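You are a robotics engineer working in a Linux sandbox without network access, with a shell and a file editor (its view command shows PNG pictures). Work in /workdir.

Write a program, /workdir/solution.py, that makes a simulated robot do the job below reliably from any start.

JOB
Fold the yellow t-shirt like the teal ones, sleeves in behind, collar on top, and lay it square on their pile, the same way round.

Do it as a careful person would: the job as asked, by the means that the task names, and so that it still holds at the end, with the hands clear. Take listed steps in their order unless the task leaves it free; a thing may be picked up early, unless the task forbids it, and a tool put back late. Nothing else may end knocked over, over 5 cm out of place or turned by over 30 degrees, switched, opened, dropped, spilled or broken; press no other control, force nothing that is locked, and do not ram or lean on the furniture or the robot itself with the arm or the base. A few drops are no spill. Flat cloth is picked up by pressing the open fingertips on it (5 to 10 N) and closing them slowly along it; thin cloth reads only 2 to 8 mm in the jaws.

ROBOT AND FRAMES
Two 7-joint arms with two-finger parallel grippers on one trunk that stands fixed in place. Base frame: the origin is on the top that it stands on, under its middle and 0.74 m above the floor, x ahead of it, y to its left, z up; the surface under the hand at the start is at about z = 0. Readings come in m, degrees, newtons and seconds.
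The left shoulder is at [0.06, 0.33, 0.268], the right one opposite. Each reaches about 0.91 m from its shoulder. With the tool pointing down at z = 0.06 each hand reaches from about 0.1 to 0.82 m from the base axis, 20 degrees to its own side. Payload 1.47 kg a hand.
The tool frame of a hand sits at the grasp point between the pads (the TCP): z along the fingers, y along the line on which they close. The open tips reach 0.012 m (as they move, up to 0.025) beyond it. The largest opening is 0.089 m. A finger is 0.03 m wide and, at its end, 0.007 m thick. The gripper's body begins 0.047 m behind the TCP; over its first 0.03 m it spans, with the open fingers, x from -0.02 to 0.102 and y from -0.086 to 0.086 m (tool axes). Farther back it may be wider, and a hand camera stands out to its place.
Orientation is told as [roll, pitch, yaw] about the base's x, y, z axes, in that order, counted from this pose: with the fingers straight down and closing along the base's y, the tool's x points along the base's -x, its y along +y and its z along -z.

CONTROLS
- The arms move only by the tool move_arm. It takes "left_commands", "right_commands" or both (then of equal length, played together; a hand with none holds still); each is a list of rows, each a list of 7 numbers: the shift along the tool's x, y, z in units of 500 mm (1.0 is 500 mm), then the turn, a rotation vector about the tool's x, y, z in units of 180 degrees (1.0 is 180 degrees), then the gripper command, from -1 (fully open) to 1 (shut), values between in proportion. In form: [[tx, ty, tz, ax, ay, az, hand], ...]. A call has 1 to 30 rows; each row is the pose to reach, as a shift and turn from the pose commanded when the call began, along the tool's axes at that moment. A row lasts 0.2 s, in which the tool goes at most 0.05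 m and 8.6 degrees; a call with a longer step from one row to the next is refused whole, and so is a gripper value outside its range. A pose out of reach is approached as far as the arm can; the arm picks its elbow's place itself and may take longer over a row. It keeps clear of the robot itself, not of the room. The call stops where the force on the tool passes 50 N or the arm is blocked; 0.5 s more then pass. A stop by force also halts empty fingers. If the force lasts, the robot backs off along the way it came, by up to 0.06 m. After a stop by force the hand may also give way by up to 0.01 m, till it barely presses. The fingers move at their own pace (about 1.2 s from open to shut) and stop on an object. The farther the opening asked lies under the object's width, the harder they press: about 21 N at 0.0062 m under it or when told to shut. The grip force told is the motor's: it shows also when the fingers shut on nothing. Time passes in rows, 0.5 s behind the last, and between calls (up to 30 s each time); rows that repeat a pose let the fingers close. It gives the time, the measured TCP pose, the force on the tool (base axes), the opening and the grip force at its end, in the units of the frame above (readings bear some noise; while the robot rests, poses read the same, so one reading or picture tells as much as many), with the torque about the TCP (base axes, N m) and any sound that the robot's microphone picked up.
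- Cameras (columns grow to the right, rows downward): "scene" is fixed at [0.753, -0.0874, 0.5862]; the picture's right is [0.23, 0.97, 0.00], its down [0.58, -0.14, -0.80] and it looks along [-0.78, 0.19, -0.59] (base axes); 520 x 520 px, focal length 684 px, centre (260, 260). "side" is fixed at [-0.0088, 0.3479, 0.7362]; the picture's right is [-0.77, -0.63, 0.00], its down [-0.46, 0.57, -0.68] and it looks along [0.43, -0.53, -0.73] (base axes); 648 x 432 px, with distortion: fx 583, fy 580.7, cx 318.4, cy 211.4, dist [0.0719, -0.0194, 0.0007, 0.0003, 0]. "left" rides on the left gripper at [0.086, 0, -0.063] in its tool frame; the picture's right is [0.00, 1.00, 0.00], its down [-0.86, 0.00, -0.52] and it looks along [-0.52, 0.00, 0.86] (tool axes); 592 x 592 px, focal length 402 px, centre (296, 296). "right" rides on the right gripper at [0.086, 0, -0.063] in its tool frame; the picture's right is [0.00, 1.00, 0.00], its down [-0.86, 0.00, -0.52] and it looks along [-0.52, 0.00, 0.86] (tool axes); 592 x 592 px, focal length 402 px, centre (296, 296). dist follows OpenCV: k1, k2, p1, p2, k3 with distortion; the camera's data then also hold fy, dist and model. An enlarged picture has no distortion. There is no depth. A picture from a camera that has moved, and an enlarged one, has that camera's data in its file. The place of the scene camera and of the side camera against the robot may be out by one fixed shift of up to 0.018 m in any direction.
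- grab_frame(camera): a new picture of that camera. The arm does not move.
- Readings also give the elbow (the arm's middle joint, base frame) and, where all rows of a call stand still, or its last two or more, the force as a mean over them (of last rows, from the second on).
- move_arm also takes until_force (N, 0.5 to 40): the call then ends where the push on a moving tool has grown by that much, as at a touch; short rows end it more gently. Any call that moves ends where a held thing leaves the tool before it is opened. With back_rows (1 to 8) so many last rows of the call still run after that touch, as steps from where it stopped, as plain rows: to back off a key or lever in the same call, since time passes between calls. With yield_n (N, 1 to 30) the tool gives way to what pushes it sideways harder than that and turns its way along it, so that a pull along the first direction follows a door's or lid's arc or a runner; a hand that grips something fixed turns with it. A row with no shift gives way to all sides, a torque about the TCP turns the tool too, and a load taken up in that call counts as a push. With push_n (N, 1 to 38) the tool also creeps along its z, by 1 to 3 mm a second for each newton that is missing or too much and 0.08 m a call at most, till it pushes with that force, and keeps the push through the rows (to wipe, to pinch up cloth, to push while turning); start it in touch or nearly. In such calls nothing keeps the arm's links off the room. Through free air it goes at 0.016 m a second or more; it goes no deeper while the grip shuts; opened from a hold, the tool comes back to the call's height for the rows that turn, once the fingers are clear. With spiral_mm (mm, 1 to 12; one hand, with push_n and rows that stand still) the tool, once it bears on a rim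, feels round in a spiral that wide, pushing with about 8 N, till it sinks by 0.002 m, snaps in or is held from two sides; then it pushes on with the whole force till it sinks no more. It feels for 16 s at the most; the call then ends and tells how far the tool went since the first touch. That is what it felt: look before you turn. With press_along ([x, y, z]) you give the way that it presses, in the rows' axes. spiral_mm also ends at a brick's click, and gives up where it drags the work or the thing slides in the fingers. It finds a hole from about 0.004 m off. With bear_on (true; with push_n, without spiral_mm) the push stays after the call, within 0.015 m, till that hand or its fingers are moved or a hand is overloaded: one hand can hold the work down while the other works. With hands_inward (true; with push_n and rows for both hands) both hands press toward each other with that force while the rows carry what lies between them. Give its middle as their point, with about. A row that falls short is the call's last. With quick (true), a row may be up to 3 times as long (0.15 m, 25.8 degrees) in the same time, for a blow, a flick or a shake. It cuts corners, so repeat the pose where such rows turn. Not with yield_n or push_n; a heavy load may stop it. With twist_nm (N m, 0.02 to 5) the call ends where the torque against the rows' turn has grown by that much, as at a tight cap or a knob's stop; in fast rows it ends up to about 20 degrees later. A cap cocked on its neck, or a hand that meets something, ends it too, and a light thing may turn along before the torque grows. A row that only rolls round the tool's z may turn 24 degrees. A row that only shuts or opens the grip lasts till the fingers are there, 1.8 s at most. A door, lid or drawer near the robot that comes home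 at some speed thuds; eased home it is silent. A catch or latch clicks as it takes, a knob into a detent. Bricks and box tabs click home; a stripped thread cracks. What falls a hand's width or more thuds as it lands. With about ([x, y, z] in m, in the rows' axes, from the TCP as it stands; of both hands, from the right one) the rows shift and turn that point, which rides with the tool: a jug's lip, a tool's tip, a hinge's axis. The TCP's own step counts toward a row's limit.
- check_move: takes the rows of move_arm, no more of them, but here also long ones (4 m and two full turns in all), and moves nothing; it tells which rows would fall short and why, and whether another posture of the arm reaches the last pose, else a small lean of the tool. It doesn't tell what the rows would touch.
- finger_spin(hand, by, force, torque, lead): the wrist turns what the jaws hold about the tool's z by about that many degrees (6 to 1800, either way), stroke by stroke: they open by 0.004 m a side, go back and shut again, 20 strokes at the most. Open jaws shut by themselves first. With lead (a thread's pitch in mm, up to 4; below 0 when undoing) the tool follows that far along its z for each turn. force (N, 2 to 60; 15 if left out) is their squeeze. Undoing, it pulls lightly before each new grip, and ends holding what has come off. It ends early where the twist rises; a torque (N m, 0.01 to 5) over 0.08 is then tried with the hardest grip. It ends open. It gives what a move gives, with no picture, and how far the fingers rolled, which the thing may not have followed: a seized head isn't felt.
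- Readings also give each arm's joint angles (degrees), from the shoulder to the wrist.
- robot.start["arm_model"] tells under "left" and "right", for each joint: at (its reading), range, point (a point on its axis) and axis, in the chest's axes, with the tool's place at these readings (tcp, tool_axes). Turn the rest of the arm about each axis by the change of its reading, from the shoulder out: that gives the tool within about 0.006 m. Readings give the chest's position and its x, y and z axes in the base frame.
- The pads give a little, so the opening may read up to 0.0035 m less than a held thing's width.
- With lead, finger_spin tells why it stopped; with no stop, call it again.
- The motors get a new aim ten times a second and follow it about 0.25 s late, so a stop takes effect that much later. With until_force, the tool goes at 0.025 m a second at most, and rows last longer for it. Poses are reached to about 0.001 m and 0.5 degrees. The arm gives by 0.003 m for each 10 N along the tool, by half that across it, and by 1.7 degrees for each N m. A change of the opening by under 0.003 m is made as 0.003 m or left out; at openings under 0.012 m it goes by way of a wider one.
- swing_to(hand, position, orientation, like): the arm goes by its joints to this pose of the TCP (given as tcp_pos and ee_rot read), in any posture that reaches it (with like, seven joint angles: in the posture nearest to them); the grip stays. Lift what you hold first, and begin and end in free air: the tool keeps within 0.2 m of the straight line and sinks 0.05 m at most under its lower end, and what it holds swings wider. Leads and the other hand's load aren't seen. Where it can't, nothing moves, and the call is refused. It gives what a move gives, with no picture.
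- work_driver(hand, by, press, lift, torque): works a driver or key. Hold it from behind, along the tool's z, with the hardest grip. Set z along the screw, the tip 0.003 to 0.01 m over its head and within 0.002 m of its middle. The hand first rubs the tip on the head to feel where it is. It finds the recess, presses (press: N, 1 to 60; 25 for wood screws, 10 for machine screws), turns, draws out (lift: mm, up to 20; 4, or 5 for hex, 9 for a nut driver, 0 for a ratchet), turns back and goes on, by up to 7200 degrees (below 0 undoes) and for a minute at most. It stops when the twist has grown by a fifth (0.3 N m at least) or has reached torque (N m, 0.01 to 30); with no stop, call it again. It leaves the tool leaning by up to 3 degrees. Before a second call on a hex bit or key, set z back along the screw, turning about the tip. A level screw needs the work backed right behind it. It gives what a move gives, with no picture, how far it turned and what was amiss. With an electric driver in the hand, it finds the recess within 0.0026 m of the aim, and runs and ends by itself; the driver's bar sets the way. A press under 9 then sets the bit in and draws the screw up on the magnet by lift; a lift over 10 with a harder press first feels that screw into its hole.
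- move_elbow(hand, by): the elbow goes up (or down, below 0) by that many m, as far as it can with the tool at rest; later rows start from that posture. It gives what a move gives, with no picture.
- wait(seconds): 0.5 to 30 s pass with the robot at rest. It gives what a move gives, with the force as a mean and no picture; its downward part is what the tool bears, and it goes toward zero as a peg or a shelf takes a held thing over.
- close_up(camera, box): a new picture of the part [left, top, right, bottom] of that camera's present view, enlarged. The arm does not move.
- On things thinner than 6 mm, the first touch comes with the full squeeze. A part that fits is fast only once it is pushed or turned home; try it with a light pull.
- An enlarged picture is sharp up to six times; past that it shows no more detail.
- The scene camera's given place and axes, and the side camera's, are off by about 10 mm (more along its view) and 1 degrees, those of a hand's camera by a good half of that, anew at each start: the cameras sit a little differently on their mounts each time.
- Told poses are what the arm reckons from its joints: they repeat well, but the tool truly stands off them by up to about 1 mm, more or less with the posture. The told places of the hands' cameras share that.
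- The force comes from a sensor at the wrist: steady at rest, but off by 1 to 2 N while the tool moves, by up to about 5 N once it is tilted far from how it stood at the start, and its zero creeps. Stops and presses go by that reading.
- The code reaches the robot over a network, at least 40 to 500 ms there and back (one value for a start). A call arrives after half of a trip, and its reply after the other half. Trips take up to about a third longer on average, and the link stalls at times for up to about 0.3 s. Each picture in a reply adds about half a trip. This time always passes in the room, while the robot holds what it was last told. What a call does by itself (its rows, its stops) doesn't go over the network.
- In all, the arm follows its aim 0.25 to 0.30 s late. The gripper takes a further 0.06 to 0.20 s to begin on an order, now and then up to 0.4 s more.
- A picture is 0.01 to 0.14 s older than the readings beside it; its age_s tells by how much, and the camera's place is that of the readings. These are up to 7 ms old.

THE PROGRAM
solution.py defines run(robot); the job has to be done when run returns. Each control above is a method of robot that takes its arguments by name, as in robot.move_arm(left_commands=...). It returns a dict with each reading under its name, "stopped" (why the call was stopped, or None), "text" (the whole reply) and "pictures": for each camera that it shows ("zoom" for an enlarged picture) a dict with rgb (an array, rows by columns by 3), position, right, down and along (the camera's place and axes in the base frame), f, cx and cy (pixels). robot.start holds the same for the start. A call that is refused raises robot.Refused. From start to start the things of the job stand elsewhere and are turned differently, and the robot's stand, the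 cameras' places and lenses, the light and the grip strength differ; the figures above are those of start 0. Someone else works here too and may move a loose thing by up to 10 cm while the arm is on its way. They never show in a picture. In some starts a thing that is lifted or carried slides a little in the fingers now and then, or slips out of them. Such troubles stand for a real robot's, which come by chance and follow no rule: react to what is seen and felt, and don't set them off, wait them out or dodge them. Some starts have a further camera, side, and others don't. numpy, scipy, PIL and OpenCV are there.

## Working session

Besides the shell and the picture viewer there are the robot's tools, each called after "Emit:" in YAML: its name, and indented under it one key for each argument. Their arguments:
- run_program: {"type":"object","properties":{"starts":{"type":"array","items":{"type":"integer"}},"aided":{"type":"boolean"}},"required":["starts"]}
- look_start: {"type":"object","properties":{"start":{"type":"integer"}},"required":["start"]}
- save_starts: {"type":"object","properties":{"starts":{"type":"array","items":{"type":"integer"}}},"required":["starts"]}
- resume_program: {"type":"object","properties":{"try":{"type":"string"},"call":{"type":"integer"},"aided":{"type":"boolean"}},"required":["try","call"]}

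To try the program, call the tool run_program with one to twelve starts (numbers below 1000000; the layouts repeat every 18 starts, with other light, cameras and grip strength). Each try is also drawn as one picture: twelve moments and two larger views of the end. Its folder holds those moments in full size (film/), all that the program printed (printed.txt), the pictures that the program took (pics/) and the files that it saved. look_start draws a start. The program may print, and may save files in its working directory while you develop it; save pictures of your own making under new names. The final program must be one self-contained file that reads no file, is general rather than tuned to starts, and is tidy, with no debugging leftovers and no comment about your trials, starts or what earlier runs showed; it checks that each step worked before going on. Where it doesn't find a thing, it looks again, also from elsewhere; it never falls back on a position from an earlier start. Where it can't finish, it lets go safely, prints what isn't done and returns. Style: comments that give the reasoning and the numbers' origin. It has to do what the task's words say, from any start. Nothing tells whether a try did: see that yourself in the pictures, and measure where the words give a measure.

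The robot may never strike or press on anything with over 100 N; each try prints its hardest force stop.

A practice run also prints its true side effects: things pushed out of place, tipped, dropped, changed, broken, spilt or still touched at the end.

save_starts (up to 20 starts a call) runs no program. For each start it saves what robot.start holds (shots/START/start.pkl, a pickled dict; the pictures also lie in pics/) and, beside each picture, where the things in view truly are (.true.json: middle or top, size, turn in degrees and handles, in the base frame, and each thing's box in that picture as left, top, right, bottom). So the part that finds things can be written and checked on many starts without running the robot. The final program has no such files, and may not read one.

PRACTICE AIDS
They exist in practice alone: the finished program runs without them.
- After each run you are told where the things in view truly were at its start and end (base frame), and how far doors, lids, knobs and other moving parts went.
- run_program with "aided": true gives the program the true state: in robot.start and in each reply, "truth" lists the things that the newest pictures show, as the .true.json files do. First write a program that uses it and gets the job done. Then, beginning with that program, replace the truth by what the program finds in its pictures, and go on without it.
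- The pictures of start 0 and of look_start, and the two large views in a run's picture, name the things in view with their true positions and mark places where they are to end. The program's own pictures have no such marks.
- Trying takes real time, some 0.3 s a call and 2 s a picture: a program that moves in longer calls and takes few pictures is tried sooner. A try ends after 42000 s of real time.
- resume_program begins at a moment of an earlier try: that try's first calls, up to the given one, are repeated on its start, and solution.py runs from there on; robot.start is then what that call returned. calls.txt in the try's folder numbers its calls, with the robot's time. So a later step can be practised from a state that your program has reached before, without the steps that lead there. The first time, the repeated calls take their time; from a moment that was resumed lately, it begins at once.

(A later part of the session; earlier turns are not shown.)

Emit:
run_program:
  starts: [18,19,22,23,24,28,29,30,31,32,34,35]

```text
start 18: the program ran to its end; ended at 142 s after 65 calls; force stops 0; side effects: none; picture: runs/007_start18/film.png
truly, at the start (base frame, m): yellow t-shirt middle [0.278, 0.023, 0.002], its own corners (two of the hem, then the upper outer ends) [[0.452, 0.209, 0.002], [0.507, -0.087, 0.003], [0.221, -0.222, 0.003], [0.137, 0.231, 0.003]], the middle of its top edge [0.101, -0.01, 0.002], 100% lying open; folded teal t-shirt middle [0.425, -0.344, 0.03], turned 94.0 degrees; folded teal t-shirt middle [0.42, -0.35, 0.01], turned 91.0 degrees
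truly, at the end (base frame, m): yellow t-shirt middle [0.427, -0.349, 0.056], its own corners (two of the hem, then the upper outer ends) [[0.372, -0.377, 0.042], [0.37, -0.34, 0.042], [0.424, -0.387, 0.052], [0.404, -0.327, 0.065]], the middle of its top edge [0.338, -0.351, 0.042], 26% lying open; folded teal t-shirt middle [0.426, -0.344, 0.03], turned 94.0 degrees; folded teal t-shirt middle [0.42, -0.35, 0.01], turned 91.0 degrees
Done: the shirt is folded and lies square on the pile.

start 19: the program ran to its end; ended at 56 s after 26 calls; force stops 0; side effects: none; picture: runs/007_start19/film.png
truly, at the start (base frame, m): yellow t-shirt middle [0.351, 0.04, 0.002], its own corners (two of the hem, then the upper outer ends) [[0.523, 0.227, 0.002], [0.581, -0.068, 0.003], [0.296, -0.205, 0.003], [0.208, 0.246, 0.003]], the middle of its top edge [0.175, 0.005, 0.002], 100% lying open; folded teal t-shirt middle [0.424, -0.419, 0.03], turned 76.0 degrees; folded teal t-shirt middle [0.42, -0.423, 0.01], turned 73.0 degrees; shelf pin box middle [0.44, 0.505, 0.009], turned 174.0 degrees
truly, at the end (base frame, m): yellow t-shirt middle [0.357, 0.019, 0.004], its own corners (two of the hem, then the upper outer ends) [[0.542, 0.123, 0.016], [0.581, -0.067, 0.002], [0.295, -0.201, 0.002], [0.268, 0.007, 0.024]], the middle of its top edge [0.176, 0.011, 0.002], 82% lying open; folded teal t-shirt middle [0.424, -0.419, 0.03], turned 76.0 degrees; folded teal t-shirt middle [0.42, -0.423, 0.01], turned 73.0 degrees
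truly, parts that move: brown mailer left inner wall turns from 90 (shut) to 0 (open) degrees: 0 at the start, 0 to 0 on the way, 0 at the end; brown mailer left wall top turns from 90 (shut) to 0 (open) degrees: 0 at the start, 0 to 0 on the way, 0 at the end; brown mailer left outer wall turns from 90 (shut) to 0 (open) degrees: -0 at the start, -0 to -0 on the way, -0 at the end; brown mailer left back ear turns from 90 (shut) to 0 (open) degrees: 0 at the start, 0 to 0 on the way, 0 at the end; brown mailer left lid wing turns from 90 (shut) to 0 (open) degrees: 0 at the start, 0 to 0 on the way, 0 at the end; brown mailer left front ear turns from 90 (shut) to 0 (open) degrees: -0 at the start, -0 to -0 on the way, -0 at the end
Stopped, as the left hand could not reach its place. Not done: folding in the right side, folding up the hem, laying the shirt on the pile, smoothing it, leaving it neat and square.

start 22: the program ran to its end; ended at 150 s after 65 calls; force stops 0; side effects: none; picture: runs/007_start22/film.png
truly, at the start (base frame, m): yellow t-shirt middle [0.28, -0.043, 0.002], its own corners (two of the hem, then the upper outer ends) [[0.447, 0.149, 0.002], [0.513, -0.145, 0.003], [0.232, -0.29, 0.003], [0.131, 0.159, 0.003]], the middle of its top edge [0.105, -0.083, 0.002], 100% lying open; folded teal t-shirt middle [0.345, -0.474, 0.03], turned 82.0 degrees; folded teal t-shirt middle [0.34, -0.478, 0.01], turned 79.0 degrees
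truly, at the end (base frame, m): yellow t-shirt middle [0.346, -0.478, 0.054], its own corners (two of the hem, then the upper outer ends) [[0.259, -0.478, 0.042], [0.272, -0.417, 0.042], [0.328, -0.508, 0.055], [0.344, -0.452, 0.055]], the middle of its top edge [0.252, -0.466, 0.042], 27% lying open; shelf pin box middle [0.39, 0.405, 0.009], turned 174.0 degrees; folded teal t-shirt middle [0.345, -0.474, 0.03], turned 81.0 degrees; folded teal t-shirt middle [0.34, -0.478, 0.01], turned 79.0 degrees; brown mailer left inner wall middle [0.395, 0.501, 0.002], turned to 0.0 degrees (shut 90.0, open 0.0); wax tin middle [0.25, 0.47, 0.009], turned 78.0 degrees; brown mailer left wall top middle [0.395, 0.535, 0.002], turned to 0.0 degrees (shut 90.0, open 0.0); brown mailer left outer wall middle [0.395, 0.57, 0.002], turned to -0.0 degrees (shut 90.0, open 0.0); brown mailer left back ear middle [0.306, 0.579, 0.002], turned to 0.0 degrees (shut 90.0, open 0.0); brown mailer left front ear middle [0.484, 0.579, 0.002], turned to -0.0 degrees (shut 90.0, open 0.0); brown mailer left lid wing middle [0.215, 0.59, 0.002], turned to 0.0 degrees (shut 90.0, open 0.0); brown mailer middle [0.395, 0.7, 0.002], turned 90.0 degrees; brown mailer back wall middle [0.304, 0.7, 0.002], turned to -0.0 degrees (shut 90.0, open 0.0); brown mailer front wall middle [0.485, 0.7, 0.002], turned to 0.0 degrees (shut 90.0, open 0.0)
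truly, parts that move: brown mailer left inner wall turns from 90 (shut) to 0 (open) degrees: 0 at the start, 0 to 0 on the way, 0 at the end; brown mailer left wall top turns from 90 (shut) to 0 (open) degrees: 0 at the start, 0 to 0 on the way, 0 at the end; brown mailer left outer wall turns from 90 (shut) to 0 (open) degrees: -0 at the start, -0 to -0 on the way, -0 at the end; brown mailer left back ear turns from 90 (shut) to 0 (open) degrees: 0 at the start, 0 to 0 on the way, 0 at the end; brown mailer left front ear turns from 90 (shut) to 0 (open) degrees: -0 at the start, -0 to -0 on the way, -0 at the end; brown mailer left lid wing turns from 90 (shut) to 0 (open) degrees: 0 at the start, 0 to 0 on the way, 0 at the end; brown mailer back wall turns from 90 (shut) to 0 (open) degrees: -0 at the start, -0 to -0 on the way, -0 at the end; brown mailer front wall turns from 90 (shut) to 0 (open) degrees: 0 at the start, 0 to 0 on the way, 0 at the end
Done: the shirt is folded and lies square on the pile.

start 23: the program ran to its end; ended at 126 s after 62 calls; force stops 0; side effects: none; picture: runs/007_start23/film.png
truly, at the start (base frame, m): yellow t-shirt middle [0.273, 0.026, 0.002], its own corners (two of the hem, then the upper outer ends) [[0.49, 0.16, 0.002], [0.465, -0.14, 0.003], [0.154, -0.195, 0.003], [0.191, 0.264, 0.003]], the middle of its top edge [0.094, 0.041, 0.002], 100% lying open; folded teal t-shirt middle [0.292, -0.365, 0.03], turned 118.0 degrees; folded teal t-shirt middle [0.291, -0.373, 0.01], turned 115.0 degrees; shelf pin box middle [0.39, 0.505, 0.009], turned 174.0 degrees
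truly, at the end (base frame, m): yellow t-shirt middle [0.297, -0.361, 0.054], its own corners (two of the hem, then the upper outer ends) [[0.236, -0.447, 0.061], [0.207, -0.347, 0.053], [0.305, -0.401, 0.05], [0.272, -0.345, 0.05]], the middle of its top edge [0.212, -0.402, 0.046], 28% lying open; folded teal t-shirt middle [0.292, -0.365, 0.03], turned 118.0 degrees; folded teal t-shirt middle [0.291, -0.374, 0.01], turned 115.0 degrees; shelf pin box middle [0.39, 0.505, 0.009], turned 174.0 degrees; wax tin middle [0.25, 0.57, 0.009], turned 78.0 degrees; brown mailer left inner wall middle [0.395, 0.601, 0.002], turned to 0.0 degrees (shut 90.0, open 0.0); brown mailer left wall top middle [0.395, 0.635, 0.002], turned to 0.0 degrees (shut 90.0, open 0.0); brown mailer left outer wall middle [0.395, 0.67, 0.002], turned to -0.0 degrees (shut 90.0, open 0.0); brown mailer left back ear middle [0.306, 0.679, 0.002], turned to 0.0 degrees (shut 90.0, open 0.0); brown mailer left front ear middle [0.484, 0.679, 0.002], turned to -0.0 degrees (shut 90.0, open 0.0)
truly, parts that move: brown mailer left inner wall turns from 90 (shut) to 0 (open) degrees: 0 at the start, 0 to 0 on the way, 0 at the end; brown mailer left wall top turns from 90 (shut) to 0 (open) degrees: 0 at the start, 0 to 0 on the way, 0 at the end; brown mailer left outer wall turns from 90 (shut) to 0 (open) degrees: -0 at the start, -0 to -0 on the way, -0 at the end; brown mailer left back ear turns from 90 (shut) to 0 (open) degrees: 0 at the start, 0 to 0 on the way, 0 at the end; brown mailer left front ear turns from 90 (shut) to 0 (open) degrees: -0 at the start, -0 to -0 on the way, -0 at the end
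Done: the shirt is folded and lies square on the pile.

start 24: the program ran to its end; ended at 149 s after 74 calls; force stops 0; side effects: none; picture: runs/007_start24/film.png
truly, at the start (base frame, m): yellow t-shirt middle [0.317, 0.004, 0.002], its own corners (two of the hem, then the upper outer ends) [[0.515, 0.163, 0.002], [0.529, -0.138, 0.003], [0.226, -0.231, 0.003], [0.206, 0.229, 0.003]], the middle of its top edge [0.137, -0.004, 0.002], 100% lying open; folded teal t-shirt middle [0.283, -0.432, 0.03], turned 93.0 degrees; folded teal t-shirt middle [0.277, -0.438, 0.01], turned 91.0 degrees
truly, at the end (base frame, m): yellow t-shirt middle [0.276, -0.435, 0.057], its own corners (two of the hem, then the upper outer ends) [[0.175, -0.497, 0.038], [0.227, -0.451, 0.042], [0.212, -0.449, 0.056], [0.211, -0.419, 0.063]], the middle of its top edge [0.195, -0.424, 0.061], 25% lying open; folded teal t-shirt middle [0.283, -0.432, 0.03], turned 93.0 degrees; folded teal t-shirt middle [0.277, -0.438, 0.01], turned 90.0 degrees
Done: the shirt is folded and lies square on the pile.

start 28: the program ran to its end; ended at 155 s after 68 calls; force stops 0; side effects: none; picture: runs/007_start28/film.png
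truly, at the start (base frame, m): yellow t-shirt middle [0.288, -0.018, 0.002], its own corners (two of the hem, then the upper outer ends) [[0.444, 0.183, 0.002], [0.527, -0.107, 0.002], [0.254, -0.267, 0.003], [0.128, 0.175, 0.003]], the middle of its top edge [0.115, -0.068, 0.002], 100% lying open; folded teal t-shirt middle [0.269, -0.433, 0.03], turned 59.0 degrees; folded teal t-shirt middle [0.268, -0.438, 0.01], turned 57.0 degrees
truly, at the end (base frame, m): yellow t-shirt middle [0.27, -0.434, 0.055], its own corners (two of the hem, then the upper outer ends) [[0.184, -0.428, 0.042], [0.214, -0.331, 0.038], [0.25, -0.459, 0.055], [0.278, -0.397, 0.063]], the middle of its top edge [0.188, -0.381, 0.05], 27% lying open; shelf pin box middle [0.39, 0.455, 0.009], turned 174.0 degrees; folded teal t-shirt middle [0.27, -0.434, 0.03], turned 59.0 degrees; folded teal t-shirt middle [0.268, -0.438, 0.01], turned 57.0 degrees; brown mailer left inner wall middle [0.395, 0.551, 0.002], turned to 0.0 degrees (shut 90.0, open 0.0); wax tin middle [0.25, 0.52, 0.009], turned 78.0 degrees; brown mailer left outer wall middle [0.395, 0.62, 0.002], turned to -0.0 degrees (shut 90.0, open 0.0); brown mailer left lid wing middle [0.215, 0.64, 0.002], turned to 0.0 degrees (shut 90.0, open 0.0)
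truly, parts that move: brown mailer left inner wall turns from 90 (shut) to 0 (open) degrees: 0 at the start, 0 to 0 on the way, 0 at the end; brown mailer left wall top turns from 90 (shut) to 0 (open) degrees: 0 at the start, 0 to 0 on the way, 0 at the end; brown mailer left outer wall turns from 90 (shut) to 0 (open) degrees: -0 at the start, -0 to -0 on the way, -0 at the end; brown mailer left front ear turns from 90 (shut) to 0 (open) degrees: -0 at the start, -0 to -0 on the way, -0 at the end; brown mailer left lid wing turns from 90 (shut) to 0 (open) degrees: 0 at the start, 0 to 0 on the way, 0 at the end
Done: the shirt is folded and lies square on the pile.

start 29: the program ran to its end; ended at 42 s after 18 calls; force stops 0; side effects: none; picture: runs/007_start29/film.png
truly, at the start (base frame, m): yellow t-shirt middle [0.284, 0.055, 0.002], its own corners (two of the hem, then the upper outer ends) [[0.465, 0.234, 0.002], [0.509, -0.063, 0.003], [0.218, -0.187, 0.003], [0.15, 0.268, 0.003]], the middle of its top edge [0.106, 0.029, 0.002], 100% lying open; folded teal t-shirt middle [0.333, -0.353, 0.03], turned 107.0 degrees; folded teal t-shirt middle [0.33, -0.363, 0.01], turned 104.0 degrees; shelf pin box middle [0.39, 0.505, 0.009], turned 174.0 degrees
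truly, at the end (base frame, m): yellow t-shirt middle [0.284, 0.055, 0.002], its own corners (two of the hem, then the upper outer ends) [[0.465, 0.234, 0.002], [0.509, -0.063, 0.003], [0.218, -0.187, 0.003], [0.15, 0.268, 0.003]], the middle of its top edge [0.106, 0.029, 0.002], 100% lying open; shelf pin box middle [0.39, 0.505, 0.009], turned 174.0 degrees; brown mailer left inner wall middle [0.395, 0.601, 0.002], turned to 0.0 degrees (shut 90.0, open 0.0)
truly, parts that move: brown mailer left inner wall turns from 90 (shut) to 0 (open) degrees: 0 at the start, 0 to 0 on the way, 0 at the end; brown mailer left wall top turns from 90 (shut) to 0 (open) degrees: 0 at the start, 0 to 0 on the way, 0 at the end; brown mailer left outer wall turns from 90 (shut) to 0 (open) degrees: -0 at the start, -0 to -0 on the way, -0 at the end; brown mailer left back ear turns from 90 (shut) to 0 (open) degrees: 0 at the start, 0 to 0 on the way, 0 at the end; brown mailer left lid wing turns from 90 (shut) to 0 (open) degrees: 0 at the start, 0 to 0 on the way, 0 at the end
Stopped, as an arm was stopped (stopped in row 14 (left hand): the arm was blocked (arm near the other arm); the commanded pose is now the measured one). Not done: folding in the left side, folding in the right side, folding up the hem, laying the shirt on the pile, smoothing it, leaving it neat and square.

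start 30: the program ran to its end; ended at 192 s after 89 calls; force stops 0; side effects: none; picture: runs/007_start30/film.png
truly, at the start (base frame, m): yellow t-shirt middle [0.255, 0.052, 0.002], its own corners (two of the hem, then the upper outer ends) [[0.492, 0.146, 0.002], [0.416, -0.145, 0.003], [0.099, -0.145, 0.003], [0.216, 0.3, 0.003]], the middle of its top edge [0.081, 0.098, 0.002], 100% lying open; folded teal t-shirt middle [0.375, -0.368, 0.03], turned 86.0 degrees; folded teal t-shirt middle [0.37, -0.372, 0.01], turned 84.0 degrees
truly, at the end (base frame, m): yellow t-shirt middle [0.372, -0.355, 0.057], its own corners (two of the hem, then the upper outer ends) [[0.279, -0.373, 0.042], [0.298, -0.282, 0.041], [0.309, -0.36, 0.05], [0.31, -0.333, 0.058]], the middle of its top edge [0.306, -0.319, 0.065], 24% lying open; folded teal t-shirt middle [0.375, -0.368, 0.03], turned 86.0 degrees; folded teal t-shirt middle [0.37, -0.372, 0.01], turned 84.0 degrees
Done: the shirt is folded and lies square on the pile.

start 31: the program ran to its end; ended at 68 s after 34 calls; force stops 0; side effects: none; picture: runs/007_start31/film.png
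truly, at the start (base frame, m): yellow t-shirt middle [0.255, 0.021, 0.002], its own corners (two of the hem, then the upper outer ends) [[0.417, 0.217, 0.002], [0.491, -0.075, 0.003], [0.213, -0.227, 0.003], [0.101, 0.219, 0.003]], the middle of its top edge [0.081, -0.023, 0.002], 100% lying open; folded teal t-shirt middle [0.326, -0.374, 0.03], turned 67.0 degrees; folded teal t-shirt middle [0.323, -0.376, 0.01], turned 64.0 degrees; shelf pin box middle [0.39, 0.505, 0.009], turned 174.0 degrees
truly, at the end (base frame, m): yellow t-shirt middle [0.256, 0.029, 0.002], its own corners (two of the hem, then the upper outer ends) [[0.412, 0.226, 0.002], [0.492, -0.062, 0.002], [0.219, -0.219, 0.002], [0.098, 0.226, 0.003]], the middle of its top edge [0.083, -0.017, 0.002], 100% lying open; shelf pin box middle [0.39, 0.505, 0.009], turned 174.0 degrees; wax tin middle [0.25, 0.57, 0.009], turned 78.0 degrees
truly, parts that move: brown mailer left inner wall turns from 90 (shut) to 0 (open) degrees: 0 at the start, 0 to 0 on the way, 0 at the end; brown mailer left wall top turns from 90 (shut) to 0 (open) degrees: 0 at the start, 0 to 0 on the way, 0 at the end; brown mailer left outer wall turns from 90 (shut) to 0 (open) degrees: -0 at the start, -0 to -0 on the way, -0 at the end; brown mailer left back ear turns from 90 (shut) to 0 (open) degrees: 0 at the start, 0 to 0 on the way, 0 at the end; brown mailer left front ear turns from 90 (shut) to 0 (open) degrees: -0 at the start, -0 to -0 on the way, -0 at the end; brown mailer left lid wing turns from 90 (shut) to 0 (open) degrees: 0 at the start, 0 to 0 on the way, 0 at the end
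Stopped, as the right hand could not reach its place. Not done: folding in the left side, folding in the right side, folding up the hem, laying the shirt on the pile, smoothing it, leaving it neat and square.

start 32: the program ran to its end; ended at 147 s after 65 calls; force stops 0; side effects: none; picture: runs/007_start32/film.png
truly, at the start (base frame, m): yellow t-shirt middle [0.276, 0.04, 0.002], its own corners (two of the hem, then the upper outer ends) [[0.485, 0.186, 0.002], [0.478, -0.115, 0.003], [0.17, -0.188, 0.003], [0.18, 0.273, 0.003]], the middle of its top edge [0.096, 0.044, 0.002], 100% lying open; folded teal t-shirt middle [0.383, -0.359, 0.03], turned 96.0 degrees; folded teal t-shirt middle [0.378, -0.367, 0.01], turned 93.0 degrees; shelf pin box middle [0.39, 0.505, 0.009], turned 174.0 degrees
truly, at the end (base frame, m): yellow t-shirt middle [0.382, -0.366, 0.053], its own corners (two of the hem, then the upper outer ends) [[0.278, -0.421, 0.019], [0.33, -0.336, 0.046], [0.379, -0.402, 0.047], [0.367, -0.342, 0.056]], the middle of its top edge [0.288, -0.374, 0.047], 28% lying open; folded teal t-shirt middle [0.383, -0.359, 0.03], turned 96.0 degrees; folded teal t-shirt middle [0.378, -0.367, 0.01], turned 93.0 degrees; shelf pin box middle [0.39, 0.505, 0.009], turned 174.0 degrees; wax tin middle [0.25, 0.57, 0.009], turned 78.0 degrees
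truly, parts that move: brown mailer left lid wing turns from 90 (shut) to 0 (open) degrees: 0 at the start, 0 to 0 on the way, 0 at the end
Done: the shirt is folded and lies square on the pile.

start 34: the program ran to its end; ended at 58 s after 30 calls; force stops 0; side effects: none; picture: runs/007_start34/film.png
truly, at the start (base frame, m): yellow t-shirt middle [0.322, 0.045, 0.002], its own corners (two of the hem, then the upper outer ends) [[0.508, 0.219, 0.002], [0.544, -0.08, 0.002], [0.249, -0.195, 0.003], [0.195, 0.262, 0.003]], the middle of its top edge [0.143, 0.024, 0.002], 100% lying open; folded teal t-shirt middle [0.403, -0.391, 0.03], turned 59.0 degrees; folded teal t-shirt middle [0.401, -0.396, 0.01], turned 56.0 degrees
truly, at the end (base frame, m): yellow t-shirt middle [0.329, 0.02, 0.005], its own corners (two of the hem, then the upper outer ends) [[0.513, 0.106, 0.015], [0.542, -0.074, 0.003], [0.252, -0.179, 0.009], [0.238, -0.001, 0.022]], the middle of its top edge [0.147, 0.026, 0.002], 78% lying open; folded teal t-shirt middle [0.402, -0.391, 0.03], turned 59.0 degrees; folded teal t-shirt middle [0.401, -0.396, 0.01], turned 56.0 degrees
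truly, parts that move: brown mailer left inner wall turns from 90 (shut) to 0 (open) degrees: 0 at the start, 0 to 0 on the way, 0 at the end; brown mailer left wall top turns from 90 (shut) to 0 (open) degrees: 0 at the start, 0 to 0 on the way, 0 at the end; brown mailer left outer wall turns from 90 (shut) to 0 (open) degrees: -0 at the start, -0 to -0 on the way, -0 at the end; brown mailer left back ear turns from 90 (shut) to 0 (open) degrees: 0 at the start, 0 to 0 on the way, 0 at the end; brown mailer left lid wing turns from 90 (shut) to 0 (open) degrees: 0 at the start, 0 to 0 on the way, 0 at the end
Stopped, as the left hand could not reach its place. Not done: folding in the right side, folding up the hem, laying the shirt on the pile, smoothing it, leaving it neat and square.

start 35: the program ran to its end; ended at 62 s after 31 calls; force stops 0; side effects: none; picture: runs/007_start35/film.png
truly, at the start (base frame, m): yellow t-shirt middle [0.301, 0.096, 0.002], its own corners (two of the hem, then the upper outer ends) [[0.531, 0.205, 0.002], [0.474, -0.091, 0.003], [0.158, -0.111, 0.003], [0.246, 0.341, 0.003]], the middle of its top edge [0.125, 0.13, 0.002], 100% lying open; shelf pin box middle [0.44, 0.555, 0.009], turned 174.0 degrees; folded teal t-shirt middle [0.443, -0.353, 0.03], turned 101.0 degrees; brown mailer left inner wall middle [0.445, 0.651, 0.002], turned to 0.0 degrees (shut 90.0, open 0.0); folded teal t-shirt middle [0.439, -0.362, 0.01], turned 98.0 degrees
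truly, at the end (base frame, m): yellow t-shirt middle [0.3, 0.072, 0.005], its own corners (two of the hem, then the upper outer ends) [[0.506, 0.091, 0.011], [0.479, -0.072, 0.012], [0.188, -0.045, 0.03], [0.21, 0.084, 0.022]], the middle of its top edge [0.129, 0.126, 0.002], 75% lying open; folded teal t-shirt middle [0.443, -0.353, 0.03], turned 101.0 degrees; folded teal t-shirt middle [0.439, -0.362, 0.01], turned 98.0 degrees
truly, parts that move: brown mailer left inner wall turns from 90 (shut) to 0 (open) degrees: 0 at the start, 0 to 0 on the way, 0 at the end
Stopped, as the left hand could not reach its place. Not done: folding in the right side, folding up the hem, laying the shirt on the pile, smoothing it, leaving it neat and square.
```

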